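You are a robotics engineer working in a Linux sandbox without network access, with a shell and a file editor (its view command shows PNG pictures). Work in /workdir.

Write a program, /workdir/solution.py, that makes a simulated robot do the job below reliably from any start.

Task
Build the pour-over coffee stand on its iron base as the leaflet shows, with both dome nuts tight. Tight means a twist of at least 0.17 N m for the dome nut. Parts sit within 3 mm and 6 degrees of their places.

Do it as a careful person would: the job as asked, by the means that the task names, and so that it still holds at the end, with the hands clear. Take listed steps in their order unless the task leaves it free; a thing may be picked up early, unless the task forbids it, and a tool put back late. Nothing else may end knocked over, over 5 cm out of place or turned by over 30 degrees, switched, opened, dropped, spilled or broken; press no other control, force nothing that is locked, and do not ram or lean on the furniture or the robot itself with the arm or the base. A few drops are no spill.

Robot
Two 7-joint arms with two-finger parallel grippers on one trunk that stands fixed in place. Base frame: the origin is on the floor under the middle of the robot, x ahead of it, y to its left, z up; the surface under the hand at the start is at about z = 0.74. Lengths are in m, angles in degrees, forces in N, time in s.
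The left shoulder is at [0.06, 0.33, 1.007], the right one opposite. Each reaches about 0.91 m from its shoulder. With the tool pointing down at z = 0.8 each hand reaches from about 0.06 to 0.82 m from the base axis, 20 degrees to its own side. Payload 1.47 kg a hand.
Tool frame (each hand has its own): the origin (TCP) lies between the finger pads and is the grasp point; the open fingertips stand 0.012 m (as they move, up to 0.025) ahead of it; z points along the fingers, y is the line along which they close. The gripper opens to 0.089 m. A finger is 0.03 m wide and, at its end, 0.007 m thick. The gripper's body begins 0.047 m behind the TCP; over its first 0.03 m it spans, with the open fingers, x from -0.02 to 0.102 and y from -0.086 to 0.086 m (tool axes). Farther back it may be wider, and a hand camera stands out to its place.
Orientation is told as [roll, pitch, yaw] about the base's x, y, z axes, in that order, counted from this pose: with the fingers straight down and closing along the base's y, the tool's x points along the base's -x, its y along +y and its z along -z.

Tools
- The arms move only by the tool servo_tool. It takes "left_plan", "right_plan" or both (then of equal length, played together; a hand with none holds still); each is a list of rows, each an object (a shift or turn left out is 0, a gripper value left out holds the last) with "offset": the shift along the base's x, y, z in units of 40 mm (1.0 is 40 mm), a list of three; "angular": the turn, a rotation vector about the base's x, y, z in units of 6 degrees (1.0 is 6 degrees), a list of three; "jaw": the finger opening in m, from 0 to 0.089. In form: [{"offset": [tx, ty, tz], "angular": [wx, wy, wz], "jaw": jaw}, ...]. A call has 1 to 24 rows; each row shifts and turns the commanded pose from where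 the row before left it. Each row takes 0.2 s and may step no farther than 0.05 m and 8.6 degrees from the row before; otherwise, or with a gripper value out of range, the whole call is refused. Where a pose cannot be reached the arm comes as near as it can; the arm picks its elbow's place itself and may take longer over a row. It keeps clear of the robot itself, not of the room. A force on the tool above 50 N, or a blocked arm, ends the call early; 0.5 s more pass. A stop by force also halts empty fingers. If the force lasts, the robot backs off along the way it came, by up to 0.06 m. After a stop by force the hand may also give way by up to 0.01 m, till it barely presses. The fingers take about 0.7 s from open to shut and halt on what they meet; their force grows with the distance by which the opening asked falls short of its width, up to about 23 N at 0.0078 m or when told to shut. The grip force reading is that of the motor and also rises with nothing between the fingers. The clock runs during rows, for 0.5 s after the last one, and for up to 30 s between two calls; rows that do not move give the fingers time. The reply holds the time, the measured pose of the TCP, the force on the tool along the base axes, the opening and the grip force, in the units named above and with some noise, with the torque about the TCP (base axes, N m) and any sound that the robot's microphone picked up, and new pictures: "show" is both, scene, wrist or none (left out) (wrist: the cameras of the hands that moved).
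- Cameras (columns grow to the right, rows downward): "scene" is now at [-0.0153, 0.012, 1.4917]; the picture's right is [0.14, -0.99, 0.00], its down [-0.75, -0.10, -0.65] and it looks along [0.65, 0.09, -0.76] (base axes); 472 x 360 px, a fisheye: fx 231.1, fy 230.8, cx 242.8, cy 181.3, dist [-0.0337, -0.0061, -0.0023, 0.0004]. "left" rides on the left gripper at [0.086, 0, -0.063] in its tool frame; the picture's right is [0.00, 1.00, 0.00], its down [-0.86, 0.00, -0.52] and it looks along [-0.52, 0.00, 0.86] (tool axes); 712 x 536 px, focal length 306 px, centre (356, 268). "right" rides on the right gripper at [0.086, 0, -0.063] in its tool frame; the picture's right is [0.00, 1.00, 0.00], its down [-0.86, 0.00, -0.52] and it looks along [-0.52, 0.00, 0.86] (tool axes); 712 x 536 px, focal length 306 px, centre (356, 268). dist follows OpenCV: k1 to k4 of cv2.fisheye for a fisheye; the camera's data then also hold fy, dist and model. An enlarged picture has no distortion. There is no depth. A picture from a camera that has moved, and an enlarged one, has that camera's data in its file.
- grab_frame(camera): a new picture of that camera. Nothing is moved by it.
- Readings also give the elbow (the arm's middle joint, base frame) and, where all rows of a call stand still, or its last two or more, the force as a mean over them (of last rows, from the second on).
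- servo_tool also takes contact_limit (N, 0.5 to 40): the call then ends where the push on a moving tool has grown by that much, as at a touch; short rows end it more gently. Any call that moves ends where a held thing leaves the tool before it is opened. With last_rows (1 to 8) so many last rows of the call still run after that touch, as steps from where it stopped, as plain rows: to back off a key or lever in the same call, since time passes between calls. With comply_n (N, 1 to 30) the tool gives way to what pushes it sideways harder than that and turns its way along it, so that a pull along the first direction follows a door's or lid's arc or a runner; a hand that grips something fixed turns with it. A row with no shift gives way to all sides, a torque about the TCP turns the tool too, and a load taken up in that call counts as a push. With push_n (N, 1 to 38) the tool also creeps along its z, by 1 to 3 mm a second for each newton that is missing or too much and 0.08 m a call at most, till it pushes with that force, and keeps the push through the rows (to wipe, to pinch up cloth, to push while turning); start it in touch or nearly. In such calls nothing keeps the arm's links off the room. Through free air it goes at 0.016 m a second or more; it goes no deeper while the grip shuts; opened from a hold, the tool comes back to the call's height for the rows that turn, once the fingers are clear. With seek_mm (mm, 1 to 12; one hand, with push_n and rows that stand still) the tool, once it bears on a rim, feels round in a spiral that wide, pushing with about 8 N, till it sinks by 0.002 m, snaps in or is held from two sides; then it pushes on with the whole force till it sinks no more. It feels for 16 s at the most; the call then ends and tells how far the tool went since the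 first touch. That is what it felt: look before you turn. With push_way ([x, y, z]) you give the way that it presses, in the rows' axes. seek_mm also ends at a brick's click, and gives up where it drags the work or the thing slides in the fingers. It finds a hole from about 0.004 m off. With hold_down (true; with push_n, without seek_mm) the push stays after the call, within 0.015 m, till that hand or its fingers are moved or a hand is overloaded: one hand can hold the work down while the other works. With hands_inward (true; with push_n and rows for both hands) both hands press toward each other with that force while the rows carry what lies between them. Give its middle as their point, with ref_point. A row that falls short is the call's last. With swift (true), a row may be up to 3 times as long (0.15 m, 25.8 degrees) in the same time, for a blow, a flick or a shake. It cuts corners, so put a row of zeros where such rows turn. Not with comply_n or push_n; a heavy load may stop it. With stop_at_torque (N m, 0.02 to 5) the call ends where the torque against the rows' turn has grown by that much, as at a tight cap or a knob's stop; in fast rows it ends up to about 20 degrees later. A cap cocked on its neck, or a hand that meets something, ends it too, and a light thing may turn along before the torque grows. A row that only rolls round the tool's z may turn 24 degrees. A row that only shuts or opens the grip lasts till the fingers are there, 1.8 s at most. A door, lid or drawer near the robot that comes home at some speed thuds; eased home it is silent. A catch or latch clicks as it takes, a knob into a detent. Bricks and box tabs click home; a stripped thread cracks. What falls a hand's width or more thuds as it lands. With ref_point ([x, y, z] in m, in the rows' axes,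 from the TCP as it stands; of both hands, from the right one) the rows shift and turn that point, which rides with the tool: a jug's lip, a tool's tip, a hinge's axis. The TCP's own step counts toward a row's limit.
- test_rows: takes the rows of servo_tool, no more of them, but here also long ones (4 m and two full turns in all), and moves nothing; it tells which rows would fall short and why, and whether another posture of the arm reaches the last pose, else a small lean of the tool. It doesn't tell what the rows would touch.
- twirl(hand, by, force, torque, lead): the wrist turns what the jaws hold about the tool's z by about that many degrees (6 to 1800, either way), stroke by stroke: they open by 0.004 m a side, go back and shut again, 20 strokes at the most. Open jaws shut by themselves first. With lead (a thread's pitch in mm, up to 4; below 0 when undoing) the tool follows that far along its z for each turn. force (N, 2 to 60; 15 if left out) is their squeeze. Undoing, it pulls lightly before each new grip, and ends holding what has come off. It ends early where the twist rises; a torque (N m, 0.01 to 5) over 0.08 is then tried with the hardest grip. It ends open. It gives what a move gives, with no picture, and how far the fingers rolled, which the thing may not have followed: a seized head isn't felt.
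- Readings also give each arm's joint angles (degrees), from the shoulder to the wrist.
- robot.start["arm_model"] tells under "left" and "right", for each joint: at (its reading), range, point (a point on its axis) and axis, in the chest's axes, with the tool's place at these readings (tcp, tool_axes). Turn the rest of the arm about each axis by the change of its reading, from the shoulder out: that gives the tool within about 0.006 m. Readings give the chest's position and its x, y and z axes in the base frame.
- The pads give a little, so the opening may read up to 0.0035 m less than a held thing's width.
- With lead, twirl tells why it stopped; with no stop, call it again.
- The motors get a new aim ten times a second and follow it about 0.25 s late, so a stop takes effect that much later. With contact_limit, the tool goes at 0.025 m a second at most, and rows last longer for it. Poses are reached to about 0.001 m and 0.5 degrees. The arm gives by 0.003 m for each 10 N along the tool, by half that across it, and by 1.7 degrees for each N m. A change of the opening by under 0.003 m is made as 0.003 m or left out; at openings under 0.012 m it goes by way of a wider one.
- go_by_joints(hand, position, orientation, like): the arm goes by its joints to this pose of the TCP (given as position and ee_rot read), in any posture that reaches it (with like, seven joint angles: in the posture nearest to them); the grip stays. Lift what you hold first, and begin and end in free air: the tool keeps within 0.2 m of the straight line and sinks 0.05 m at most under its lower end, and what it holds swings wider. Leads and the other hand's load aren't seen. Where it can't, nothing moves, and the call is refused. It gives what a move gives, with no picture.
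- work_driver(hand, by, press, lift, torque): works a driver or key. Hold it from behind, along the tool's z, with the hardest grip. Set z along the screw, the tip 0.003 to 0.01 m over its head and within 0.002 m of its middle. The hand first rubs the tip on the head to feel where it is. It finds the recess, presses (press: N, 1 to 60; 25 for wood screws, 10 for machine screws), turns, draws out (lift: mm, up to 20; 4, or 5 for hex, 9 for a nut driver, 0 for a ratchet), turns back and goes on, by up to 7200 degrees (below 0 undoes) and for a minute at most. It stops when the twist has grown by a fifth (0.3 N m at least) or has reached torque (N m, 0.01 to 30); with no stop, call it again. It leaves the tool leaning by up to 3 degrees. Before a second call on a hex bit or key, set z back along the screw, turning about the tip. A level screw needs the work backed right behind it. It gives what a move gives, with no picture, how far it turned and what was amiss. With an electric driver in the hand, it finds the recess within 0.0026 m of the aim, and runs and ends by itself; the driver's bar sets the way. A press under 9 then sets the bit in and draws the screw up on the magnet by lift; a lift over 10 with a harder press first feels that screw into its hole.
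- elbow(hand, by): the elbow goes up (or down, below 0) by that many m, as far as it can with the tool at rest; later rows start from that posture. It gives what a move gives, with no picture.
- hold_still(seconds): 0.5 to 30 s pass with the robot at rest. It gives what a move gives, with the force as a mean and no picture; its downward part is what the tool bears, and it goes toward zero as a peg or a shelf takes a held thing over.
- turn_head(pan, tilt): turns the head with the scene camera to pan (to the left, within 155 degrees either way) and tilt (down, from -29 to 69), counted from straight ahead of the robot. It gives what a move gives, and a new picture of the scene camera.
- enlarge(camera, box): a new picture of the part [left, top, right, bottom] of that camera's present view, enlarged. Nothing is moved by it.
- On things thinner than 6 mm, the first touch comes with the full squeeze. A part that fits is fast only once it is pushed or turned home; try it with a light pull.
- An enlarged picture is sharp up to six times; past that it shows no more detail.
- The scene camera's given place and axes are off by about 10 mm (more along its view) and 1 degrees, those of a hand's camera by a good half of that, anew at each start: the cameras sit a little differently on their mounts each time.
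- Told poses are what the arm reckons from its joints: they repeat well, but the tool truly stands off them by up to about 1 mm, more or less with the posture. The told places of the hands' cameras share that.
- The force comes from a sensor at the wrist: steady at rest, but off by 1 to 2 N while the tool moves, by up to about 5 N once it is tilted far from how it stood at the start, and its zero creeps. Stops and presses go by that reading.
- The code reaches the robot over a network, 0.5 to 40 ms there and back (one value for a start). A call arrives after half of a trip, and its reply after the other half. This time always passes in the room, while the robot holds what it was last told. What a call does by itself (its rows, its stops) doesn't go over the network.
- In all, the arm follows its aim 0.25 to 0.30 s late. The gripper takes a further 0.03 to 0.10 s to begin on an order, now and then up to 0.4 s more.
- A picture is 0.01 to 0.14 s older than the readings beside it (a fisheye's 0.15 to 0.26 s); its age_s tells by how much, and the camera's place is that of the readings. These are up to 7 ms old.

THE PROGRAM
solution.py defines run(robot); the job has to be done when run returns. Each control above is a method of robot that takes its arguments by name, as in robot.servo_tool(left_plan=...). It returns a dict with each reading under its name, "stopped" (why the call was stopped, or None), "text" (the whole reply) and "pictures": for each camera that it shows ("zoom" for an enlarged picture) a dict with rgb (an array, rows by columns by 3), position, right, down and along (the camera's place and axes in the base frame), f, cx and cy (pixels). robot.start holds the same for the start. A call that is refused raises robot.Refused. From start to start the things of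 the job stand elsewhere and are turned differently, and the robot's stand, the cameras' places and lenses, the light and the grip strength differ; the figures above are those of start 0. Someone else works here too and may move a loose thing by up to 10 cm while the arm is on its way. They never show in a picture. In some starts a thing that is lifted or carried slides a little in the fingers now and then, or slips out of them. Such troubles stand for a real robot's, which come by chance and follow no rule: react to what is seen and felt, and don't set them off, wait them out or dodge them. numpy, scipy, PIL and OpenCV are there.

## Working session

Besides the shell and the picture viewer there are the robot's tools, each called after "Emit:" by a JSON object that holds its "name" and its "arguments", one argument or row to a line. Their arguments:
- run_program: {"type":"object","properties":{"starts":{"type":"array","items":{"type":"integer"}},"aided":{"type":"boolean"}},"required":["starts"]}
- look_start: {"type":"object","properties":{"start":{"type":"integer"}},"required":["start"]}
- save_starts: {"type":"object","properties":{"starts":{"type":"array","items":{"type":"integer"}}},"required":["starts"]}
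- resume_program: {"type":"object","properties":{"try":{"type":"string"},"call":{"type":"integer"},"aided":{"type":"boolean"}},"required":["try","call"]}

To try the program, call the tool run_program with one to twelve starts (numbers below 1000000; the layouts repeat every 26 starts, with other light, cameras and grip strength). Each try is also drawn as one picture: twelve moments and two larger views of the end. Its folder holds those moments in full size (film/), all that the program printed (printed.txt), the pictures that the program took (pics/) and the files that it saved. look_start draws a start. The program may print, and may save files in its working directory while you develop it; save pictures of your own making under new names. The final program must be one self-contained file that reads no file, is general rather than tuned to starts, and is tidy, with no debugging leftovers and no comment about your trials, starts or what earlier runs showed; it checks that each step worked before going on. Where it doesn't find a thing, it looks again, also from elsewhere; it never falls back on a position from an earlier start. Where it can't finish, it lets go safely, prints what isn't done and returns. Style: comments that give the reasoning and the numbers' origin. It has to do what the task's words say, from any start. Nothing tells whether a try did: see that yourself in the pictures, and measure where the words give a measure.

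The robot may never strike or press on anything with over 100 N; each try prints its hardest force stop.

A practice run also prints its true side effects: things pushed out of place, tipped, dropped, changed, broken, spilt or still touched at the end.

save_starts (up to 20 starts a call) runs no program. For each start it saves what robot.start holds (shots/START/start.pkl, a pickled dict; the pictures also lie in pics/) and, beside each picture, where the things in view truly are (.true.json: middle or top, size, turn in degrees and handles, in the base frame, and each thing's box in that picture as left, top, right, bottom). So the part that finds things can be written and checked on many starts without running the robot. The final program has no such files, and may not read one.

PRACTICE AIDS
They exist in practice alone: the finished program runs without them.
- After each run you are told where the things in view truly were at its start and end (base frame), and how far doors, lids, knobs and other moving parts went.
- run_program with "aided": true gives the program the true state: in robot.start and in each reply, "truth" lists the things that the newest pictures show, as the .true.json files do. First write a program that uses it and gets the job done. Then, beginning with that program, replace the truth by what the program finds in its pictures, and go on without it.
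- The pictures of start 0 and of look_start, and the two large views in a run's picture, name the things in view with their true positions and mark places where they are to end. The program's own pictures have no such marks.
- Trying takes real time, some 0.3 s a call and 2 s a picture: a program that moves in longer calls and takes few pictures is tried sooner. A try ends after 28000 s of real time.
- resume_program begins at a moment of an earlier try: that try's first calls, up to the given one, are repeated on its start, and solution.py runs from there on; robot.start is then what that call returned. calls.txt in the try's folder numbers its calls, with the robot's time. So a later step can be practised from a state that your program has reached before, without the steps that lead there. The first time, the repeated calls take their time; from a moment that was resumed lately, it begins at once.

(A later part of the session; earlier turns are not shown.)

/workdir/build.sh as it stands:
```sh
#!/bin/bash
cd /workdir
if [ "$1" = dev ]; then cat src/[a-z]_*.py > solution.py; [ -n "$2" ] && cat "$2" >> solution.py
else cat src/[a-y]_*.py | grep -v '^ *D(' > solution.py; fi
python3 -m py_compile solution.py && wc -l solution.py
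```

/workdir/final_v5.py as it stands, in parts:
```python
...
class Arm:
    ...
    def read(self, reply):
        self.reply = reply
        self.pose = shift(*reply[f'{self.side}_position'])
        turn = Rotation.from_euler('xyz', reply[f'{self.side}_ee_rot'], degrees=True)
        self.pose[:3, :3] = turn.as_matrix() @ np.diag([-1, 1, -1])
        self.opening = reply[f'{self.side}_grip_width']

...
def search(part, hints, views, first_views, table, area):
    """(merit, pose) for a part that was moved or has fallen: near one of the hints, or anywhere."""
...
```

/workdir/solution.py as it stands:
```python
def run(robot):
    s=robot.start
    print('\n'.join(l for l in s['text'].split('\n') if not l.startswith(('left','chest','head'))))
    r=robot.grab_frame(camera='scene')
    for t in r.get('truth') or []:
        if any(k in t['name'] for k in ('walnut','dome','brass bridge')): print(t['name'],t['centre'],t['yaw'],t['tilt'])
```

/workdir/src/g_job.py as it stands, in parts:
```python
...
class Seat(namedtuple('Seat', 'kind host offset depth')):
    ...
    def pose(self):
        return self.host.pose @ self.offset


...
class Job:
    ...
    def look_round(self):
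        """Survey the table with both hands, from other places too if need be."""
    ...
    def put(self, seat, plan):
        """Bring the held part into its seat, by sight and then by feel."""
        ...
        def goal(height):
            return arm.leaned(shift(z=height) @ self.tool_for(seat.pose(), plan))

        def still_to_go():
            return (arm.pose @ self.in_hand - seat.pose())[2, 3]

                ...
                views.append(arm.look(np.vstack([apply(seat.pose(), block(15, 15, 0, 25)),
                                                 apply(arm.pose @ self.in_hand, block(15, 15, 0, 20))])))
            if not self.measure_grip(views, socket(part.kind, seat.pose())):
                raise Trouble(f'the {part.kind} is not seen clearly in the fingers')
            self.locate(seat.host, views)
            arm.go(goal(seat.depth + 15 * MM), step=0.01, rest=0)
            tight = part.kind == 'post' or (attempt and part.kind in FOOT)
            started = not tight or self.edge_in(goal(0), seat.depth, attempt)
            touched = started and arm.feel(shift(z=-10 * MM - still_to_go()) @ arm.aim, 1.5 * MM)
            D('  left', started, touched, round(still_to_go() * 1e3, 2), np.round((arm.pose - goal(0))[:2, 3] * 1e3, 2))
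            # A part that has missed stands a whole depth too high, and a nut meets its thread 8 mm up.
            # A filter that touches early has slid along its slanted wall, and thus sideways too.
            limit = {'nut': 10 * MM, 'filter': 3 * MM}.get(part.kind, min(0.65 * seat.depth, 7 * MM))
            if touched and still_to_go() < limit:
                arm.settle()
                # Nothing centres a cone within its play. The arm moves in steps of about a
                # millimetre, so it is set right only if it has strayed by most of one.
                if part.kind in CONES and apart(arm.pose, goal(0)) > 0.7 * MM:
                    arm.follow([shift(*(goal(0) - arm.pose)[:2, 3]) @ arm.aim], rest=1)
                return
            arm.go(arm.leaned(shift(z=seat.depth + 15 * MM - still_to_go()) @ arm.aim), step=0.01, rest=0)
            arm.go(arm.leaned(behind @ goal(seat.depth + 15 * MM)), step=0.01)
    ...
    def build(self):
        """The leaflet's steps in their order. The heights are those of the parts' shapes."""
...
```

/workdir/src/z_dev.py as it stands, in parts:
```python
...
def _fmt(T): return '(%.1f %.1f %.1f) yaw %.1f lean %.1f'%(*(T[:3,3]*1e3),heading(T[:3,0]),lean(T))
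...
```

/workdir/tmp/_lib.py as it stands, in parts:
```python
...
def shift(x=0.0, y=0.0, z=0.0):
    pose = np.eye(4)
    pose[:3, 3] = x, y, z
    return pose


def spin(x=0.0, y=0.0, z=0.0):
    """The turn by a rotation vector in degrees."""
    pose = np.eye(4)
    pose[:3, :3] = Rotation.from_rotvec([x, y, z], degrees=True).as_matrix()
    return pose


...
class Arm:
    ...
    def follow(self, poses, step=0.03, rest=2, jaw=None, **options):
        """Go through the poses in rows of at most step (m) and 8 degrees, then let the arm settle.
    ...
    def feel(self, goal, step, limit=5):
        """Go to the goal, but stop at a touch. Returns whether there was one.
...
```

```bash
cd /workdir && cp final_v5.py solution.py; cat > tmp/o7.py <<'E'
import glob,re,collections,numpy as np
rows=collections.defaultdict(list)
for p in sorted(glob.glob('runs/*/log.txt')):
    if int(p[5:8])<12: continue
    L=open(p).read().split('\n'); kind=None
    for i,l in enumerate(L):
        if l.startswith('STEP'): kind=l.split()[2]
        if l.startswith('  left ') and 'feel<put' in L[i-1]:
            w=l.split(); m=re.search(r'row (\d+)',L[i-1]); F=re.search(r'F \[(.*?)\]',L[i-1]).group(1)
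            try: rows[kind].append((float(w[3]),int(m.group(1)) if m else -1,F,p[5:-8],l[l.index('['):] if '[' in l else ''))
            except Exception: pass
for k,r in rows.items():
    a=np.array([x[0] for x in r]); print(k,len(r),np.round(np.percentile(a,(0,5,25,50,75,95,100)),1))
r=sorted(rows['nut'])
print(collections.Counter(x[1] for x in r if x[0]<8.5))
for x in r[:4]+r[-16:]: print(x)
E
python3 tmp/o7.py; grep -h -A3 "feel<put" runs/041_start11/log.txt | cut -c1-330 | sed -n 20,36p
```

```text
post 54 [-3.3 -2.7 -0.3  0.8  1.9 24.2 25.4]
beaker 20 [0.7 0.7 0.9 1.  1.3 1.5 1.6]
bridge 21 [ 0.2  0.3  0.7  1.   1.3 21.2 21.3]
nut 25 [6.2 6.4 6.7 7.  7.3 7.6 7.6]
dripper 13 [-1.5 -0.7  0.4  0.8  1.3  5.3 11.1]
filter 12 [-0.8 -0.5 -0.2  0.4  0.9  4.2  5.1]
Counter({18: 15, 17: 6, 19: 3, 15: 1})
(6.23, 18, '-0.4, 0.4, 0.6', '014_start3', '[1.19 0.14]')
(6.36, 19, '-0.1, 0.1, 0.6', '019_start3', '[0.03 0.31]')
(6.46, 19, '-0.7, -0.1, 0.6', '014_start9', '[ 0.27 -0.23]')
(6.48, 18, '0.7, 1.0, 0.5', '014_start3', '[0.82 0.29]')
(6.9, 18, '0.1, 0.1, 0.8', '014_start7', '[0.85 0.58]')
(6.94, 17, '0.0, 0.6, 1.0', '012_start1', '[ 0.25 -0.04]')
(6.97, 15, '-0.9, -0.4, 0.1', '019_start9', '[ 0.16 -0.54]')
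(6.97, 18, '-0.6, -0.3, 0.3', '019_start7', '[ 1.36 -0.29]')
(7.03, 18, '0.4, -0.2, 0.9', '019_start2', '[ 0.12 -0.07]')
(7.16, 18, '0.9, 0.0, 0.5', '012_start0', '[0.04 0.25]')
(7.25, 17, '-0.4, -0.1, 0.7', '014_start9', '[ 1.24 -0.88]')
(7.26, 17, '-0.3, 0.5, 0.3', '014_start7', '[ 1.38 -0.51]')
(7.26, 18, '0.1, 0.3, 0.5', '014_start10', '[ 0.01 -0.45]')
(7.28, 18, '0.4, 0.1, 1.0', '012_start5', '[ 0.28 -0.69]')
(7.36, 17, '0.2, 0.4, 0.8', '012_start5', '[ 0.35 -0.65]')
(7.38, 18, '0.6, 0.2, 0.7', '012_start1', '[0.56 0.82]')
(7.54, 19, '-0.8, -0.3, 0.7', '014_start0', '[0.55 0.6 ]')
(7.57, 17, '-0.2, -0.2, 0.5', '019_start9', '[ 1.06 -0.2 ]')
(7.57, 18, '0.8, 1.0, 1.0', '019_start3', '[-0.21  0.06]')
(7.62, 18, '0.2, -0.2, -0.1', '019_start2', '[ 0.51 -0.3 ]')
```

```bash
cd /workdir && cat > tmp/o7.py <<'E'
import glob,re,collections,numpy as np
rows=collections.defaultdict(list)
for p in sorted(glob.glob('runs/*/log.txt')):
    if int(p[5:8])<12: continue
    L=open(p).read().split('\n'); kind=None
    for i,l in enumerate(L):
        if l.startswith('PLAN'): kind=l.split()[1]
        if l.startswith('  left '):
            c=[x for x in L[max(0,i-4):i] if 'feel<put' in x]
            if not c: continue
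            w=l.split(); m=re.search(r'row (\d+)',c[-1]); F=re.search(r'F \[(.*?)\]',c[-1]).group(1)
            try: rows[kind].append((float(w[3]),int(m.group(1)) if m else -1,F,p[5:-8],l[l.index('['):] if '[' in l else ''))
            except Exception: pass
for k,r in rows.items():
    a=np.array([x[0] for x in r]); print(k,len(r),np.round(np.percentile(a,(0,5,25,50,75,95,100)),1))
r=sorted(rows['nut'])
print(collections.Counter(x[1] for x in r if x[0]<8.5))
for x in r[:3]+r[-12:]: print(x)
print([x for x in r if x[1]<16])
E
python3 tmp/o7.py; grep -h -B3 -A6 "^  left True True 7.[0-9]" runs/019_start9/log.txt | cut -c1-250 | head -12
```

```text
post 54 [-3.3 -2.7 -0.3  0.8  1.9 24.2 25.4]
beaker 20 [0.7 0.7 0.9 1.  1.3 1.5 1.6]
bridge 21 [ 0.2  0.3  0.7  1.   1.3 21.2 21.3]
nut 25 [6.2 6.4 6.7 7.  7.3 7.6 7.6]
dripper 13 [-1.5 -0.7  0.4  0.8  1.3  5.3 11.1]
filter 12 [-0.8 -0.5 -0.2  0.4  0.9  4.2  5.1]
Counter({18: 15, 17: 6, 19: 3, 15: 1})
(6.23, 18, '-0.4, 0.4, 0.6', '014_start3', '[1.19 0.14]')
(6.36, 19, '-0.1, 0.1, 0.6', '019_start3', '[0.03 0.31]')
(6.46, 19, '-0.7, -0.1, 0.6', '014_start9', '[ 0.27 -0.23]')
(7.03, 18, '0.4, -0.2, 0.9', '019_start2', '[ 0.12 -0.07]')
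(7.16, 18, '0.9, 0.0, 0.5', '012_start0', '[0.04 0.25]')
(7.25, 17, '-0.4, -0.1, 0.7', '014_start9', '[ 1.24 -0.88]')
(7.26, 17, '-0.3, 0.5, 0.3', '014_start7', '[ 1.38 -0.51]')
(7.26, 18, '0.1, 0.3, 0.5', '014_start10', '[ 0.01 -0.45]')
(7.28, 18, '0.4, 0.1, 1.0', '012_start5', '[ 0.28 -0.69]')
(7.36, 17, '0.2, 0.4, 0.8', '012_start5', '[ 0.35 -0.65]')
(7.38, 18, '0.6, 0.2, 0.7', '012_start1', '[0.56 0.82]')
(7.54, 19, '-0.8, -0.3, 0.7', '014_start0', '[0.55 0.6 ]')
(7.57, 17, '-0.2, -0.2, 0.5', '019_start9', '[ 1.06 -0.2 ]')
(7.57, 18, '0.8, 1.0, 1.0', '019_start3', '[-0.21  0.06]')
(7.62, 18, '0.2, -0.2, -0.1', '019_start2', '[ 0.51 -0.3 ]')
[(6.97, 15, '-0.9, -0.4, 0.1', '019_start9', '[ 0.16 -0.54]')]
  fit#60 locate/see bridge v[48, 49] sup 0.97 n 387 moved [-0.1 -0.4  0.4] (666.2 113.9 864.6) yaw -93.6 lean 0.0
183 t249 L put<bring  [662.0, 38.0, 927.0] F [-0.1, -0.1, -0.6] T [0.01, -0.01, 0.0] jaw 24.7/28 q [25, 45, 0, 57, 0, 77, 7]  
184 t253 L feel<put {'contact_limit': 5} [662.6, 37.7, 907.7] F [-0.2, -0.2, 0.5] T [0.05, -0.07, 0.0] jaw 24.7/28 q [25, 45, 0, 60, 0, 74, 7] STOP stopped in row 17 (left hand): TOUCH 
  left True True 7.57 [ 1.06 -0.2 ]
185 t315 L twirl<screw {'by': 1800, 'lead': 1.0, 'torque': 0.25} [663.2, 36.0, 905.7] F [-0.4, -0.3, 0.0] T [0.06, -0.05, 0.01] jaw 37.9/0 q [9, 49, 31, 58, -24, 77, -161]  ['fingers rolled: 1080.0', 'strokes: 7']
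186 t375 L twirl<screw {'by': 1800, 'lead': 1.0, 'torque': 0.25} [662.9, 35.8, 904.5] F [-0.8, -0.5, 0.0] T [0.08, -0.11, 0.02] jaw 37.9/0 q [8, 49, 32, 59, -24, 77, -162]  ['fingers rolled: 900.0', 'strokes: 6']
187 t410 L twirl<screw {'by': 1800, 'lead': 1.0, 'torque': 0.25} [663.6, 37.4, 903.3] F [-0.7, -0.2, -0.1] T [0.03, -0.09, 0.01] jaw 38.4/0 q [23, 46, 4, 59, -3, 74, -3] STOP the twist at the wrist rose to the torque asked for ['fingers rolled: 229.0
188 t410 L set_jaw<release  [663.5, 37.3, 903.3] F [-0.7, -0.1, -0.1] T [0.02, -0.09, 0.01] jaw 38.4/0 q [23, 46, 4, 59, -3, 74, -3]  
189 t412 L release<bring  [663.4, 36.4, 928.1] F [-0.8, -0.1, -0.6] T [0.02, -0.1, 0.02] jaw 38.4/0 q [23, 46, 4, 56, -3, 78, -3]  
190 t412 L release<bring  [663.3, 36.6, 936.2] F [-0.9, -0.2, -0.2] T [0.04, -0.12, 0.01] jaw 38.4/0 q [23, 46, 4, 54, -3, 80, -3]  
```

```bash
cd /workdir && python3 - <<'E'
p='src/g_job.py'; s=open(p).read()
i=s.index("            touched = started and arm.feel("); j=s.index("            if touched and still_to_go() < limit:")
print(s[i:j])
new="""            # A part that has missed stands a whole depth too high, and a nut meets its thread 7 mm up.
            # A filter that touches early has slid along its slanted wall, and thus sideways too.
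            limit = {'nut': 10 * MM, 'filter': 3 * MM}.get(part.kind, min(0.65 * seat.depth, 7 * MM))
            # A nut that grazes the stud's tip can still take on the thread as the hand runs on. The hand
            # then comes back to where it touched, with the post hanging on; only another push tells.
            for _ in range(4 if part.kind == 'nut' else 1):
                touched = started and arm.feel(shift(z=-10 * MM - still_to_go()) @ arm.aim, 1.5 * MM)
                D('  left', started, touched, round(still_to_go() * 1e3, 2), np.round((arm.pose - goal(0))[:2, 3] * 1e3, 2))
                if still_to_go() < limit:
                    break
"""
open(p,'w').write(s[:i]+new+s[j:])
E
cat > tmp/graze.py <<'E'
def dev(robot):
    P=robot.start.setdefault('pictures',{})
    P.setdefault('right',dict(position=[0,0,0],right=[1,0,0],down=[0,1,0],along=[0,0,1]))
    arm=Arm(robot,'right'); top=arm.pose.copy(); seat=0.9023
    stg=lambda:(arm.pose[2,3]-seat)
    def truth():
        T=robot.grab_frame(camera='scene').get('truth') or []
        return [(t['name'][:6],[round(c*1e3) for c in t['centre']],t['tilt']) for t in T if t['name'] in('walnut post','dome nut') and t['centre'][1]<-0.05]
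    for dx,dy in OFFS:
        arm.go(shift(dx*MM,dy*MM,0.004)@top,step=0.01); arm.go(shift(dx*MM,dy*MM)@top,step=0.01,rest=0)
        seq=[]
        for _ in range(4):
            t=arm.feel(shift(z=-10*MM-stg())@arm.aim,1.5*MM)
            seq.append((round(float(stg())*1e3,1),arm.reply['stopped'][15:17] if t else None))
            if stg()<10*MM: break
        xy=np.round(arm.pose[:2,3]*1e3,1).tolist()
        if stg()<10*MM:
            arm.follow([arm.aim@spin(z=-120)],rest=1)
            arm.follow([shift(z=top[2,3]-arm.aim[2,3])@arm.aim],step=0.005,rest=1)
            arm.follow([arm.aim@spin(z=120)],rest=1)
        else: arm.go(shift(z=top[2,3]-arm.aim[2,3])@arm.aim,step=0.01,rest=1)
        T=truth(); print((dx,dy),xy,seq,T)
        if any(n=='walnut' and c[2]>822 for n,c,_ in T): break
E
(cat tmp/graze.py; echo "OFFS=[(0,0),(0,0),(-.5,.5),(-1,1),(-1.5,1.5),(3,-1),(3.5,-1),(4,-1),(1.3,-3),(1.3,-3.6),(1.3,-4.2),(1.3,.6),(1.3,1.2),(-.6,-1.2),(-1.2,-1.2)]") > tmp/x.py; ./build.sh dev tmp/x.py
```

```text
            touched = started and arm.feel(shift(z=-10 * MM - still_to_go()) @ arm.aim, 1.5 * MM)
            D('  left', started, touched, round(still_to_go() * 1e3, 2), np.round((arm.pose - goal(0))[:2, 3] * 1e3, 2))
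            # A part that has missed stands a whole depth too high, and a nut meets its thread 8 mm up.
            # A filter that touches early has slid along its slanted wall, and thus sideways too.
            limit = {'nut': 10 * MM, 'filter': 3 * MM}.get(part.kind, min(0.65 * seat.depth, 7 * MM))

1738 solution.py
```

Emit:
{"name": "resume_program", "arguments": {
  "try": "048_start139039",
  "call": 188,
  "aided": true
}}

```text
start 139039: the program ran to its end; ended at 340 s after 44 calls; force stops 0; side effects: po nut1 is still touched; picture: runs/051_start139039/film.png
truly, at the start (base frame, m): iron stand base middle [0.659, -0.036, 0.759], turned -95.0 degrees; walnut post middle [0.778, 0.051, 0.814], turned -94.0 degrees; walnut post middle [0.774, -0.009, 0.814], turned -94.0 degrees; glass beaker middle [0.63, 0.198, 0.786], turned 29.0 degrees; brass bridge middle [0.521, -0.021, 0.758], turned -100.0 degrees; teal dripper middle [0.597, -0.234, 0.773], turned -171.0 degrees; mesh filter middle [0.756, -0.209, 0.772], turned -84.0 degrees; dome nut middle [0.496, 0.24, 0.75], turned -30.0 degrees; dome nut middle [0.39, 0.062, 0.75], turned -130.0 degrees; bridge rest middle [0.521, -0.021, 0.747], turned -100.0 degrees; crank grip middle [0.565, -0.338, 0.758], turned -90.0 degrees; crank nut middle [0.645, -0.328, 0.749], turned -90.0 degrees; mill crank middle [0.565, -0.441, 0.751], turned -90.0 degrees; red tape gun middle [0.569, 0.404, 0.769], turned 10.0 degrees; crank spacer middle [0.645, -0.385, 0.744], turned -90.0 degrees; grind setting ring middle [0.645, -0.45, 0.75], turned -90.0 degrees
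truly, at the end (base frame, m): iron stand base middle [0.659, -0.036, 0.759], turned -95.0 degrees; walnut post middle [0.652, -0.112, 0.839], turned -97.0 degrees; walnut post middle [0.665, 0.039, 0.82], turned -95.0 degrees; glass beaker middle [0.658, -0.036, 0.8], turned -21.0 degrees; brass bridge middle [0.659, -0.036, 0.88], turned -94.0 degrees; teal dripper middle [0.597, -0.234, 0.773], turned -171.0 degrees; mesh filter middle [0.756, -0.209, 0.772], turned -84.0 degrees; dome nut middle [0.496, 0.24, 0.75], turned -30.0 degrees; dome nut middle [0.653, -0.111, 0.909], turned 24.0 degrees; bridge rest middle [0.521, -0.021, 0.747], turned -100.0 degrees; post holder middle [0.776, 0.021, 0.756], turned -94.0 degrees; leaflet middle [0.922, -0.037, 0.873], turned -91.0 degrees; crank grip middle [0.565, -0.338, 0.758], turned -90.0 degrees; spoked bearing ring middle [0.725, -0.348, 0.75], turned -90.0 degrees; brown carton back bottom flap middle [0.436, 0.62, 0.751], turned to 0.0 degrees (shut 90.0, open 0.0); crank spacer middle [0.645, -0.385, 0.744], turned -90.0 degrees
truly, parts that move: brown carton back bottom flap turns from 90 (shut) to 0 (open) degrees: 0 at the start, 0 to 0 on the way, 0 at the end; brown carton right bottom flap turns from 90 (shut) to 0 (open) degrees: -0 at the start, -0 to -0 on the way, -0 at the end; brown carton front bottom flap turns from 90 (shut) to 0 (open) degrees: 0 at the start, 0 to 0 on the way, 0 at the end; brown carton back wall turns from 90 (shut) to 0 (open) degrees: 178 at the start, 178 to 178 on the way, 178 at the end; brown carton left bottom flap turns from 90 (shut) to 0 (open) degrees: 0 at the start, 0 to 0 on the way, 0 at the end; brown carton right wall turns from 90 (shut) to 0 (open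) degrees: 2 at the start, 2 to 2 on the way, 2 at the end; brown carton right top flap turns from 90 (shut) to 0 (open) degrees: -0 at the start, -0 to -0 on the way, -0 at the end
(0, 0) [651.4, -110.5] [(6.5, '18')] [('walnut', [652, -112, 820], 0), ('dome n', [651, -111, 909], 2)]
(0, 0) [651.5, -110.2] [(7.1, '18')] [('walnut', [652, -112, 820], 0), ('dome n', [651, -111, 910], 2)]
(-0.5, 0.5) [650.9, -109.6] [(7.4, '17')] [('walnut', [653, -112, 820], 0), ('dome n', [650, -110, 909], 3)]
(-1, 1) [649.5, -108.8] [(13.4, '13'), (13.4, '5 '), (13.4, '5 '), (13.4, '5 ')] [('walnut', [652, -112, 820], 0), ('dome n', [649, -110, 909], 3)]
(-1.5, 1.5) [649.9, -108.2] [(13.6, '13'), (13.5, '5 '), (13.5, '4 '), (13.5, '5 ')] [('walnut', [652, -112, 820], 0), ('dome n', [649, -110, 909], 2)]
(3, -1) [653.5, -111.1] [(7.5, '17')] [('walnut', [652, -112, 839], 0), ('dome n', [653, -111, 909], 0)]
```

```bash
cd /workdir && python3 - <<'E'
s=open('tmp/graze.py').read()
s=s[:s.index("    for dx,dy in OFFS")]+"""    print('before',round(float(stg())*1e3,1),truth())
    t=arm.feel(shift(z=-10*MM-stg())@arm.aim,1.5*MM)
    print('after',t,round(float(stg())*1e3,1),truth())
"""
open('tmp/x.py','w').write(s)
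E
./build.sh dev tmp/x.py
```

```text
1725 solution.py
```

Emit:
{"name": "resume_program", "arguments": {
  "try": "048_start139039",
  "call": 189,
  "aided": true
}}

```text
start 139039: the program ran to its end; ended at 264 s after 3 calls; force stops 0; side effects: po nut1 is still touched; picture: runs/052_start139039/film.png
truly, at the start (base frame, m): iron stand base middle [0.659, -0.036, 0.759], turned -95.0 degrees; walnut post middle [0.778, 0.051, 0.814], turned -94.0 degrees; walnut post middle [0.774, -0.009, 0.814], turned -94.0 degrees; glass beaker middle [0.63, 0.198, 0.786], turned 29.0 degrees; brass bridge middle [0.521, -0.021, 0.758], turned -100.0 degrees; teal dripper middle [0.597, -0.234, 0.773], turned -171.0 degrees; mesh filter middle [0.756, -0.209, 0.772], turned -84.0 degrees; dome nut middle [0.496, 0.24, 0.75], turned -30.0 degrees; dome nut middle [0.39, 0.062, 0.75], turned -130.0 degrees; bridge rest middle [0.521, -0.021, 0.747], turned -100.0 degrees; crank grip middle [0.565, -0.338, 0.758], turned -90.0 degrees; crank nut middle [0.645, -0.328, 0.749], turned -90.0 degrees; mill crank middle [0.565, -0.441, 0.751], turned -90.0 degrees; red tape gun middle [0.569, 0.404, 0.769], turned 10.0 degrees; crank spacer middle [0.645, -0.385, 0.744], turned -90.0 degrees; grind setting ring middle [0.645, -0.45, 0.75], turned -90.0 degrees
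truly, at the end (base frame, m): iron stand base middle [0.659, -0.036, 0.759], turned -95.0 degrees; walnut post middle [0.652, -0.112, 0.82], turned -96.0 degrees; walnut post middle [0.664, 0.04, 0.82], turned -95.0 degrees; glass beaker middle [0.658, -0.036, 0.8], turned -21.0 degrees; brass bridge middle [0.657, -0.036, 0.87], turned -95.0 degrees; teal dripper middle [0.597, -0.234, 0.773], turned -171.0 degrees; mesh filter middle [0.756, -0.209, 0.772], turned -84.0 degrees; dome nut middle [0.496, 0.24, 0.75], turned -30.0 degrees; dome nut middle [0.651, -0.111, 0.89], turned 131.0 degrees; bridge rest middle [0.521, -0.021, 0.747], turned -100.0 degrees; post holder middle [0.776, 0.021, 0.756], turned -94.0 degrees; crank grip middle [0.565, -0.338, 0.758], turned -90.0 degrees; leaflet middle [0.922, -0.037, 0.873], turned -91.0 degrees; spoked bearing ring middle [0.725, -0.348, 0.75], turned -90.0 degrees; brown carton back bottom flap middle [0.436, 0.62, 0.751], turned to 0.0 degrees (shut 90.0, open 0.0); brown carton front bottom flap middle [0.436, 0.76, 0.742], turned to 0.0 degrees (shut 90.0, open 0.0)
truly, parts that move: brown carton back bottom flap turns from 90 (shut) to 0 (open) degrees: 0 at the start, 0 to 0 on the way, 0 at the end; brown carton front bottom flap turns from 90 (shut) to 0 (open) degrees: 0 at the start, 0 to 0 on the way, 0 at the end
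before 10.5 [('walnut', [652, -112, 824], 1), ('dome n', [651, -111, 895], 1)]
after True 6.4 [('walnut', [652, -112, 820], 1), ('dome n', [651, -111, 890], 1)]
```

```bash
cd /workdir && ./build.sh && cp solution.py final_v6.py && diff final_v5.py final_v6.py; awk 'length>120' solution.py | wc -l; grep -cE '\bD\(|_fmt|truth' solution.py; rm -rf runs/048_*/pics
```

```text
1628 solution.py
1430,1431c1430
<             touched = started and arm.feel(shift(z=-10 * MM - still_to_go()) @ arm.aim, 1.5 * MM)
<             # A part that has missed stands a whole depth too high, and a nut meets its thread 8 mm up.
---
>             # A part that has missed stands a whole depth too high, and a nut meets its thread 7 mm up.
1433a1433,1438
>             # A nut that grazes the stud's tip can still take on the thread as the hand runs on. The hand
>             # then comes back to where it touched, with the post hanging on; only another push tells.
>             for _ in range(4 if part.kind == 'nut' else 1):
>                 touched = started and arm.feel(shift(z=-10 * MM - still_to_go()) @ arm.aim, 1.5 * MM)
>                 if still_to_go() < limit:
>                     break
0
0
```

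Emit:
{"name": "run_program", "arguments": {
  "starts": [139039,161071,172090,183109,194128,205147]
}}

```text
start 139039: the program ran to its end; ended at 865 s after 381 calls; force stops 0; side effects: none; picture: runs/053_start139039/film.png
truly, at the start (base frame, m): iron stand base middle [0.659, -0.036, 0.759], turned -95.0 degrees; walnut post middle [0.778, 0.051, 0.814], turned -94.0 degrees; walnut post middle [0.774, -0.009, 0.814], turned -94.0 degrees; glass beaker middle [0.63, 0.198, 0.786], turned 29.0 degrees; brass bridge middle [0.521, -0.021, 0.758], turned -100.0 degrees; teal dripper middle [0.597, -0.234, 0.773], turned -171.0 degrees; mesh filter middle [0.756, -0.209, 0.772], turned -84.0 degrees; dome nut middle [0.496, 0.24, 0.75], turned -30.0 degrees; dome nut middle [0.39, 0.062, 0.75], turned -130.0 degrees; bridge rest middle [0.521, -0.021, 0.747], turned -100.0 degrees; crank grip middle [0.565, -0.338, 0.758], turned -90.0 degrees; crank nut middle [0.645, -0.328, 0.749], turned -90.0 degrees; mill crank middle [0.565, -0.441, 0.751], turned -90.0 degrees; red tape gun middle [0.569, 0.404, 0.769], turned 10.0 degrees; crank spacer middle [0.645, -0.385, 0.744], turned -90.0 degrees; grind setting ring middle [0.645, -0.45, 0.75], turned -90.0 degrees
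truly, at the end (base frame, m): iron stand base middle [0.659, -0.036, 0.759], turned -95.0 degrees; walnut post middle [0.652, -0.112, 0.82], turned -97.0 degrees; walnut post middle [0.665, 0.04, 0.82], turned -97.0 degrees; glass beaker middle [0.658, -0.037, 0.8], turned 89.0 degrees; brass bridge middle [0.659, -0.037, 0.87], turned -95.0 degrees; teal dripper middle [0.658, -0.037, 0.895], turned -160.0 degrees; mesh filter middle [0.66, -0.036, 0.91], turned -104.0 degrees; dome nut middle [0.665, 0.04, 0.884], turned -17.0 degrees; dome nut middle [0.652, -0.112, 0.884], turned -176.0 degrees; brown carton back bottom flap middle [0.436, 0.62, 0.751], turned to 0.0 degrees (shut 90.0, open 0.0); brown carton front bottom flap middle [0.436, 0.76, 0.742], turned to 0.0 degrees (shut 90.0, open 0.0); brown carton back wall middle [0.525, 0.62, 0.751], turned to 178.0 degrees (shut 90.0, open 0.0); brown carton left bottom flap middle [0.44, 0.79, 0.748], turned to 0.0 degrees (shut 90.0, open 0.0); ring burr middle [0.56, -0.678, 0.75], turned -90.0 degrees; brown carton left wall middle [0.525, 0.79, 0.748], turned to 2.0 degrees (shut 90.0, open 0.0); brown carton back top flap middle [0.614, 0.62, 0.751], turned to 0.0 degrees (shut 90.0, open 0.0)
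truly, parts that move: brown carton back bottom flap turns from 90 (shut) to 0 (open) degrees: 0 at the start, 0 to 0 on the way, 0 at the end; brown carton right bottom flap turns from 90 (shut) to 0 (open) degrees: -0 at the start, -0 to -0 on the way, -0 at the end; brown carton front bottom flap turns from 90 (shut) to 0 (open) degrees: 0 at the start, 0 to 0 on the way, 0 at the end; brown carton back wall turns from 90 (shut) to 0 (open) degrees: 178 at the start, 178 to 178 on the way, 178 at the end; brown carton left bottom flap turns from 90 (shut) to 0 (open) degrees: 0 at the start, 0 to 0 on the way, 0 at the end; brown carton right wall turns from 90 (shut) to 0 (open) degrees: 2 at the start, 2 to 2 on the way, 2 at the end; brown carton right top flap turns from 90 (shut) to 0 (open) degrees: -0 at the start, -0 to -0 on the way, -0 at the end; brown carton back top flap turns from 90 (shut) to 0 (open) degrees: 0 at the start, 0 to 0 on the way, 0 at the end
Fitting the beaker: the beaker is not where it was.
Fitting the filter: the filter does not sit right.
The stand is built.

start 161071: the program ran to its end; ended at 750 s after 309 calls; force stops 0; side effects: none; picture: runs/053_start161071/film.png
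truly, at the start (base frame, m): iron stand base middle [0.655, 0.019, 0.759], turned -92.0 degrees; walnut post middle [0.763, 0.113, 0.814], turned -83.0 degrees; walnut post middle [0.771, 0.053, 0.814], turned -83.0 degrees; glass beaker middle [0.381, 0.058, 0.786], turned 95.0 degrees; brass bridge middle [0.5, 0.012, 0.758], turned -94.0 degrees; teal dripper middle [0.518, -0.166, 0.773], turned 23.0 degrees; mesh filter middle [0.699, -0.179, 0.772], turned -160.0 degrees; dome nut middle [0.613, 0.211, 0.75], turned 82.0 degrees; dome nut middle [0.494, 0.133, 0.75], turned -4.0 degrees; crank grip middle [0.565, -0.288, 0.758], turned -90.0 degrees; bridge rest middle [0.5, 0.012, 0.747], turned -94.0 degrees; crank nut middle [0.645, -0.278, 0.749], turned -90.0 degrees; mill crank middle [0.565, -0.391, 0.751], turned -90.0 degrees; crank spacer middle [0.645, -0.335, 0.744], turned -90.0 degrees; grind setting ring middle [0.645, -0.4, 0.75], turned -90.0 degrees; spoked bearing ring middle [0.725, -0.298, 0.75], turned -90.0 degrees
truly, at the end (base frame, m): iron stand base middle [0.655, 0.02, 0.759], turned -93.0 degrees; walnut post middle [0.652, -0.056, 0.82], turned -4.0 degrees; walnut post middle [0.658, 0.095, 0.82], turned -95.0 degrees; glass beaker middle [0.655, 0.02, 0.8], turned 80.0 degrees; brass bridge middle [0.655, 0.019, 0.87], turned -93.0 degrees; teal dripper middle [0.655, 0.019, 0.895], turned 49.0 degrees; mesh filter middle [0.655, 0.019, 0.91], turned -177.0 degrees; dome nut middle [0.658, 0.095, 0.884], turned -6.0 degrees; dome nut middle [0.652, -0.056, 0.884], turned -45.0 degrees; brown carton back bottom flap middle [0.436, 0.67, 0.751], turned to 0.0 degrees (shut 90.0, open 0.0); brown carton back wall middle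 [0.525, 0.67, 0.751], turned to 178.0 degrees (shut 90.0, open 0.0); brown carton front bottom flap middle [0.436, 0.81, 0.742], turned to 0.0 degrees (shut 90.0, open 0.0); ring burr middle [0.56, -0.628, 0.75], turned -90.0 degrees; brown carton left bottom flap middle [0.44, 0.84, 0.748], turned to 0.0 degrees (shut 90.0, open 0.0); grounds drawer middle [0.597, -0.725, 0.762], turned -90.0 degrees; brown carton back top flap middle [0.614, 0.67, 0.751], turned to 0.0 degrees (shut 90.0, open 0.0)
truly, parts that move: brown carton back bottom flap turns from 90 (shut) to 0 (open) degrees: 0 at the start, 0 to 0 on the way, 0 at the end; brown carton right bottom flap turns from 90 (shut) to 0 (open) degrees: -0 at the start, -0 to -0 on the way, -0 at the end; brown carton back wall turns from 90 (shut) to 0 (open) degrees: 178 at the start, 178 to 178 on the way, 178 at the end; brown carton front bottom flap turns from 90 (shut) to 0 (open) degrees: 0 at the start, 0 to 0 on the way, 0 at the end; brown carton left bottom flap turns from 90 (shut) to 0 (open) degrees: 0 at the start, 0 to 0 on the way, 0 at the end; brown carton back top flap turns from 90 (shut) to 0 (open) degrees: 0 at the start, 0 to 0 on the way, 0 at the end; brown carton right top flap turns from 90 (shut) to 0 (open) degrees: -0 at the start, -0 to -0 on the way, -0 at the end; brown carton right wall turns from 90 (shut) to 0 (open) degrees: 2 at the start, 2 to 2 on the way, 2 at the end
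The stand is built.

start 172090: the program ran to its end; ended at 855 s after 395 calls; force stops 0; side effects: none; picture: runs/053_start172090/film.png
truly, at the start (base frame, m): iron stand base middle [0.667, -0.048, 0.759], turned -93.0 degrees; walnut post middle [0.783, 0.0, 0.814], turned -94.0 degrees; walnut post middle [0.779, -0.06, 0.814], turned -94.0 degrees; glass beaker middle [0.699, 0.118, 0.786], turned 117.0 degrees; brass bridge middle [0.557, -0.081, 0.758], turned -90.0 degrees; teal dripper middle [0.519, -0.275, 0.773], turned 106.0 degrees; mesh filter middle [0.719, -0.261, 0.772], turned 143.0 degrees; dome nut middle [0.477, -0.068, 0.75], turned -88.0 degrees; dome nut middle [0.739, 0.192, 0.75], turned -111.0 degrees; red tape gun middle [0.569, 0.354, 0.769], turned 10.0 degrees; bridge rest middle [0.557, -0.081, 0.747], turned -90.0 degrees; crank grip middle [0.565, -0.388, 0.758], turned -90.0 degrees; crank nut middle [0.645, -0.378, 0.749], turned -90.0 degrees
truly, at the end (base frame, m): iron stand base middle [0.667, -0.048, 0.759], turned -93.0 degrees; walnut post middle [0.671, 0.027, 0.82], turned -95.0 degrees; walnut post middle [0.663, -0.124, 0.82], turned 175.0 degrees; glass beaker middle [0.666, -0.049, 0.8], turned 99.0 degrees; brass bridge middle [0.667, -0.049, 0.87], turned -93.0 degrees; teal dripper middle [0.667, -0.048, 0.895], turned 148.0 degrees; mesh filter middle [0.665, -0.049, 0.91], turned 126.0 degrees; dome nut middle [0.671, 0.027, 0.884], turned -101.0 degrees; dome nut middle [0.663, -0.124, 0.884], turned -119.0 degrees; brown carton back bottom flap middle [0.436, 0.57, 0.751], turned to 0.0 degrees (shut 90.0, open 0.0); brown carton right bottom flap middle [0.44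, 0.54, 0.744], turned to -0.0 degrees (shut 90.0, open 0.0); brown carton front bottom flap middle [0.436, 0.71, 0.742], turned to 0.0 degrees (shut 90.0, open 0.0); brown carton left bottom flap middle [0.44, 0.74, 0.748], turned to 0.0 degrees (shut 90.0, open 0.0); brown carton back wall middle [0.525, 0.57, 0.751], turned to 178.0 degrees (shut 90.0, open 0.0); brown carton right wall middle [0.525, 0.54, 0.744], turned to 2.0 degrees (shut 90.0, open 0.0); brown carton left wall middle [0.525, 0.74, 0.748], turned to 2.0 degrees (shut 90.0, open 0.0)
truly, parts that move: brown carton right top flap turns from 90 (shut) to 0 (open) degrees: -0 at the start, -0 to -0 on the way, -0 at the end; brown carton right wall turns from 90 (shut) to 0 (open) degrees: 2 at the start, 2 to 2 on the way, 2 at the end; brown carton back top flap turns from 90 (shut) to 0 (open) degrees: 0 at the start, 0 to 0 on the way, 0 at the end; brown carton back bottom flap turns from 90 (shut) to 0 (open) degrees: 0 at the start, 0 to 0 on the way, 0 at the end; brown carton right bottom flap turns from 90 (shut) to 0 (open) degrees: -0 at the start, -0 to -0 on the way, -0 at the end; brown carton front bottom flap turns from 90 (shut) to 0 (open) degrees: 0 at the start, 0 to 0 on the way, 0 at the end; brown carton left bottom flap turns from 90 (shut) to 0 (open) degrees: 0 at the start, 0 to 0 on the way, 0 at the end; brown carton back wall turns from 90 (shut) to 0 (open) degrees: 178 at the start, 178 to 178 on the way, 178 at the end
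Fitting the nut: a part slipped out of the right hand.
The stand is built.

start 183109: the program ran to its end; ended at 1067 s after 557 calls; force stops 0; side effects: none; picture: runs/053_start183109/film.png
truly, at the start (base frame, m): iron stand base middle [0.659, -0.037, 0.759], turned -95.0 degrees; walnut post middle [0.778, 0.051, 0.814], turned -94.0 degrees; walnut post middle [0.774, -0.009, 0.814], turned -94.0 degrees; glass beaker middle [0.63, 0.198, 0.786], turned 29.0 degrees; brass bridge middle [0.521, -0.021, 0.758], turned -100.0 degrees; teal dripper middle [0.597, -0.234, 0.773], turned -171.0 degrees; mesh filter middle [0.756, -0.209, 0.772], turned -84.0 degrees; dome nut middle [0.497, 0.24, 0.75], turned -30.0 degrees; dome nut middle [0.39, 0.062, 0.75], turned -130.0 degrees; crank grip middle [0.565, -0.338, 0.758], turned -90.0 degrees; crank nut middle [0.645, -0.328, 0.749], turned -90.0 degrees; mill crank middle [0.565, -0.441, 0.751], turned -90.0 degrees; crank spacer middle [0.645, -0.385, 0.744], turned -90.0 degrees; grind setting ring middle [0.645, -0.45, 0.75], turned -90.0 degrees; spoked bearing ring middle [0.725, -0.348, 0.75], turned -90.0 degrees; bridge rest middle [0.521, -0.021, 0.747], turned -100.0 degrees
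truly, at the end (base frame, m): iron stand base middle [0.658, -0.036, 0.759], turned -95.0 degrees; walnut post middle [0.665, 0.039, 0.82], turned -97.0 degrees; walnut post middle [0.652, -0.112, 0.82], turned -96.0 degrees; glass beaker middle [0.659, -0.036, 0.8], turned -25.0 degrees; brass bridge middle [0.659, -0.037, 0.87], turned -95.0 degrees; teal dripper middle [0.658, -0.037, 0.895], turned -161.0 degrees; mesh filter middle [0.659, -0.038, 0.91], turned -75.0 degrees; dome nut middle [0.665, 0.039, 0.884], turned -10.0 degrees; dome nut middle [0.652, -0.112, 0.884], turned -178.0 degrees; brown carton back bottom flap middle [0.436, 0.62, 0.751], turned to 0.0 degrees (shut 90.0, open 0.0); brown carton front bottom flap middle [0.436, 0.76, 0.742], turned to 0.0 degrees (shut 90.0, open 0.0); brown carton back wall middle [0.525, 0.62, 0.751], turned to 178.0 degrees (shut 90.0, open 0.0); brown carton left bottom flap middle [0.44, 0.79, 0.748], turned to 0.0 degrees (shut 90.0, open 0.0); ring burr middle [0.56, -0.678, 0.75], turned -90.0 degrees; brown carton left wall middle [0.525, 0.79, 0.748], turned to 2.0 degrees (shut 90.0, open 0.0); brown carton back top flap middle [0.614, 0.62, 0.751], turned to 0.0 degrees (shut 90.0, open 0.0)
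truly, parts that move: brown carton back bottom flap turns from 90 (shut) to 0 (open) degrees: 0 at the start, 0 to 0 on the way, 0 at the end; brown carton right bottom flap turns from 90 (shut) to 0 (open) degrees: -0 at the start, -0 to -0 on the way, -0 at the end; brown carton front bottom flap turns from 90 (shut) to 0 (open) degrees: 0 at the start, 0 to 0 on the way, 0 at the end; brown carton back wall turns from 90 (shut) to 0 (open) degrees: 178 at the start, 178 to 178 on the way, 178 at the end; brown carton left bottom flap turns from 90 (shut) to 0 (open) degrees: 0 at the start, 0 to 0 on the way, 0 at the end; brown carton right wall turns from 90 (shut) to 0 (open) degrees: 2 at the start, 2 to 2 on the way, 2 at the end; brown carton right top flap turns from 90 (shut) to 0 (open) degrees: -0 at the start, -0 to -0 on the way, -0 at the end; brown carton back top flap turns from 90 (shut) to 0 (open) degrees: 0 at the start, 0 to 0 on the way, 0 at the end
Fitting the nut: the nut does not go into its place.
Fitting the nut: the nut does not go into its place.
The stand is built.

start 194128: the program ran to its end; ended at 762 s after 309 calls; force stops 0; side effects: none; picture: runs/053_start194128/film.png
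truly, at the start (base frame, m): iron stand base middle [0.675, 0.021, 0.759], turned -88.0 degrees; walnut post middle [0.776, 0.101, 0.814], turned -92.0 degrees; walnut post middle [0.774, 0.041, 0.814], turned -92.0 degrees; glass beaker middle [0.446, 0.164, 0.786], turned 61.0 degrees; brass bridge middle [0.546, 0.012, 0.758], turned -96.0 degrees; teal dripper middle [0.502, -0.163, 0.773], turned -132.0 degrees; mesh filter middle [0.709, -0.176, 0.772], turned 42.0 degrees; dome nut middle [0.703, 0.254, 0.75], turned -118.0 degrees; dome nut middle [0.569, 0.165, 0.75], turned -106.0 degrees; crank grip middle [0.565, -0.288, 0.758], turned -90.0 degrees; bridge rest middle [0.546, 0.012, 0.747], turned -96.0 degrees; crank nut middle [0.645, -0.278, 0.749], turned -90.0 degrees; mill crank middle [0.565, -0.391, 0.751], turned -90.0 degrees; crank spacer middle [0.645, -0.335, 0.744], turned -90.0 degrees; red tape gun middle [0.569, 0.454, 0.769], turned 10.0 degrees; grind setting ring middle [0.645, -0.4, 0.75], turned -90.0 degrees
truly, at the end (base frame, m): iron stand base middle [0.675, 0.021, 0.759], turned -88.0 degrees; walnut post middle [0.678, -0.055, 0.82], turned -89.0 degrees; walnut post middle [0.672, 0.097, 0.82], turned -90.0 degrees; glass beaker middle [0.675, 0.021, 0.8], turned 33.0 degrees; brass bridge middle [0.675, 0.021, 0.87], turned -87.0 degrees; teal dripper middle [0.675, 0.021, 0.895], turned -85.0 degrees; mesh filter middle [0.675, 0.021, 0.91], turned 29.0 degrees; dome nut middle [0.672, 0.097, 0.884], turned 145.0 degrees; dome nut middle [0.678, -0.055, 0.884], turned -157.0 degrees; brown carton back bottom flap middle [0.436, 0.67, 0.751], turned to 0.0 degrees (shut 90.0, open 0.0); brown carton back wall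 middle [0.525, 0.67, 0.751], turned to 178.0 degrees (shut 90.0, open 0.0); brown carton front bottom flap middle [0.436, 0.81, 0.742], turned to 0.0 degrees (shut 90.0, open 0.0); ring burr middle [0.56, -0.628, 0.75], turned -90.0 degrees; brown carton left bottom flap middle [0.44, 0.84, 0.748], turned to 0.0 degrees (shut 90.0, open 0.0); grounds drawer middle [0.597, -0.725, 0.762], turned -90.0 degrees; brown carton back top flap middle [0.614, 0.67, 0.751], turned to 0.0 degrees (shut 90.0, open 0.0)
truly, parts that move: brown carton back bottom flap turns from 90 (shut) to 0 (open) degrees: 0 at the start, 0 to 0 on the way, 0 at the end; brown carton right bottom flap turns from 90 (shut) to 0 (open) degrees: -0 at the start, -0 to -0 on the way, -0 at the end; brown carton back wall turns from 90 (shut) to 0 (open) degrees: 178 at the start, 178 to 178 on the way, 178 at the end; brown carton right wall turns from 90 (shut) to 0 (open) degrees: 2 at the start, 2 to 2 on the way, 2 at the end; brown carton front bottom flap turns from 90 (shut) to 0 (open) degrees: 0 at the start, 0 to 0 on the way, 0 at the end; brown carton left bottom flap turns from 90 (shut) to 0 (open) degrees: 0 at the start, 0 to 0 on the way, 0 at the end; brown carton back top flap turns from 90 (shut) to 0 (open) degrees: 0 at the start, 0 to 0 on the way, 0 at the end; brown carton right top flap turns from 90 (shut) to 0 (open) degrees: -0 at the start, -0 to -0 on the way, -0 at the end
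The stand is built.

start 205147: the program ran to its end; ended at 753 s after 310 calls; force stops 0; side effects: none; picture: runs/053_start205147/film.png
truly, at the start (base frame, m): iron stand base middle [0.663, 0.022, 0.759], turned -86.0 degrees; walnut post middle [0.763, 0.017, 0.814], turned -90.0 degrees; walnut post middle [0.763, -0.043, 0.814], turned -90.0 degrees; glass beaker middle [0.491, 0.196, 0.786], turned -43.0 degrees; brass bridge middle [0.553, 0.031, 0.758], turned -89.0 degrees; teal dripper middle [0.609, -0.163, 0.773], turned -144.0 degrees; mesh filter middle [0.751, -0.197, 0.772], turned -102.0 degrees; dome nut middle [0.449, 0.073, 0.75], turned -108.0 degrees; dome nut middle [0.393, 0.169, 0.75], turned -114.0 degrees; bridge rest middle [0.553, 0.031, 0.747], turned -89.0 degrees; crank grip middle [0.565, -0.288, 0.758], turned -90.0 degrees; mill crank middle [0.565, -0.391, 0.751], turned -90.0 degrees; crank nut middle [0.645, -0.278, 0.749], turned -90.0 degrees; red tape gun middle [0.569, 0.454, 0.769], turned 10.0 degrees; crank spacer middle [0.645, -0.335, 0.744], turned -90.0 degrees; post holder middle [0.763, -0.013, 0.756], turned -90.0 degrees
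truly, at the end (base frame, m): iron stand base middle [0.663, 0.022, 0.759], turned -86.0 degrees; walnut post middle [0.668, -0.053, 0.82], turned -88.0 degrees; walnut post middle [0.658, 0.098, 0.82], turned -179.0 degrees; glass beaker middle [0.662, 0.022, 0.8], turned -90.0 degrees; brass bridge middle [0.662, 0.022, 0.87], turned -86.0 degrees; teal dripper middle [0.662, 0.022, 0.895], turned -126.0 degrees; mesh filter middle [0.662, 0.023, 0.91], turned -83.0 degrees; dome nut middle [0.668, -0.053, 0.884], turned -141.0 degrees; dome nut middle [0.658, 0.098, 0.884], turned -138.0 degrees; brown carton back bottom flap middle [0.436, 0.67, 0.751], turned to 0.0 degrees (shut 90.0, open 0.0); brown carton back wall middle [0.525, 0.67, 0.751], turned to 178.0 degrees (shut 90.0, open 0.0); brown carton front bottom flap middle [0.436, 0.81, 0.742], turned to 0.0 degrees (shut 90.0, open 0.0); ring burr middle [0.56, -0.628, 0.75], turned -90.0 degrees; brown carton left bottom flap middle [0.44, 0.84, 0.748], turned to 0.0 degrees (shut 90.0, open 0.0); grounds drawer middle [0.597, -0.725, 0.762], turned -90.0 degrees; brown carton back top flap middle [0.614, 0.67, 0.751], turned to 0.0 degrees (shut 90.0, open 0.0)
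truly, parts that move: brown carton back bottom flap turns from 90 (shut) to 0 (open) degrees: 0 at the start, 0 to 0 on the way, 0 at the end; brown carton right bottom flap turns from 90 (shut) to 0 (open) degrees: -0 at the start, -0 to -0 on the way, -0 at the end; brown carton back wall turns from 90 (shut) to 0 (open) degrees: 178 at the start, 178 to 178 on the way, 178 at the end; brown carton right wall turns from 90 (shut) to 0 (open) degrees: 2 at the start, 2 to 2 on the way, 2 at the end; brown carton front bottom flap turns from 90 (shut) to 0 (open) degrees: 0 at the start, 0 to 0 on the way, 0 at the end; brown carton left bottom flap turns from 90 (shut) to 0 (open) degrees: 0 at the start, 0 to 0 on the way, 0 at the end; brown carton back top flap turns from 90 (shut) to 0 (open) degrees: 0 at the start, 0 to 0 on the way, 0 at the end
The stand is built.
```

```bash
cd /workdir; rm -rf runs/053_start{139039,161071,172090,194128,205147}/pics; cat > tmp/x.py <<'E'
class _End(BaseException): pass
def _screw(self,seat):
    D('ENGAGED',_fmt(self.arm.pose@self.in_hand),'seat',_fmt(seat.pose())); raise _End()
Job.screw=_screw
_fh=Job.free_hand
def _free(self):
    if self.held is not None and self.held.kind=='nut': raise _End()
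    _fh(self)
Job.free_hand=_free
def dev(robot):
    job=Job(robot)
    try: job.look_round(); job.build()
    except _End: pass
E
./build.sh dev tmp/x.py
```

```text
1727 solution.py
```

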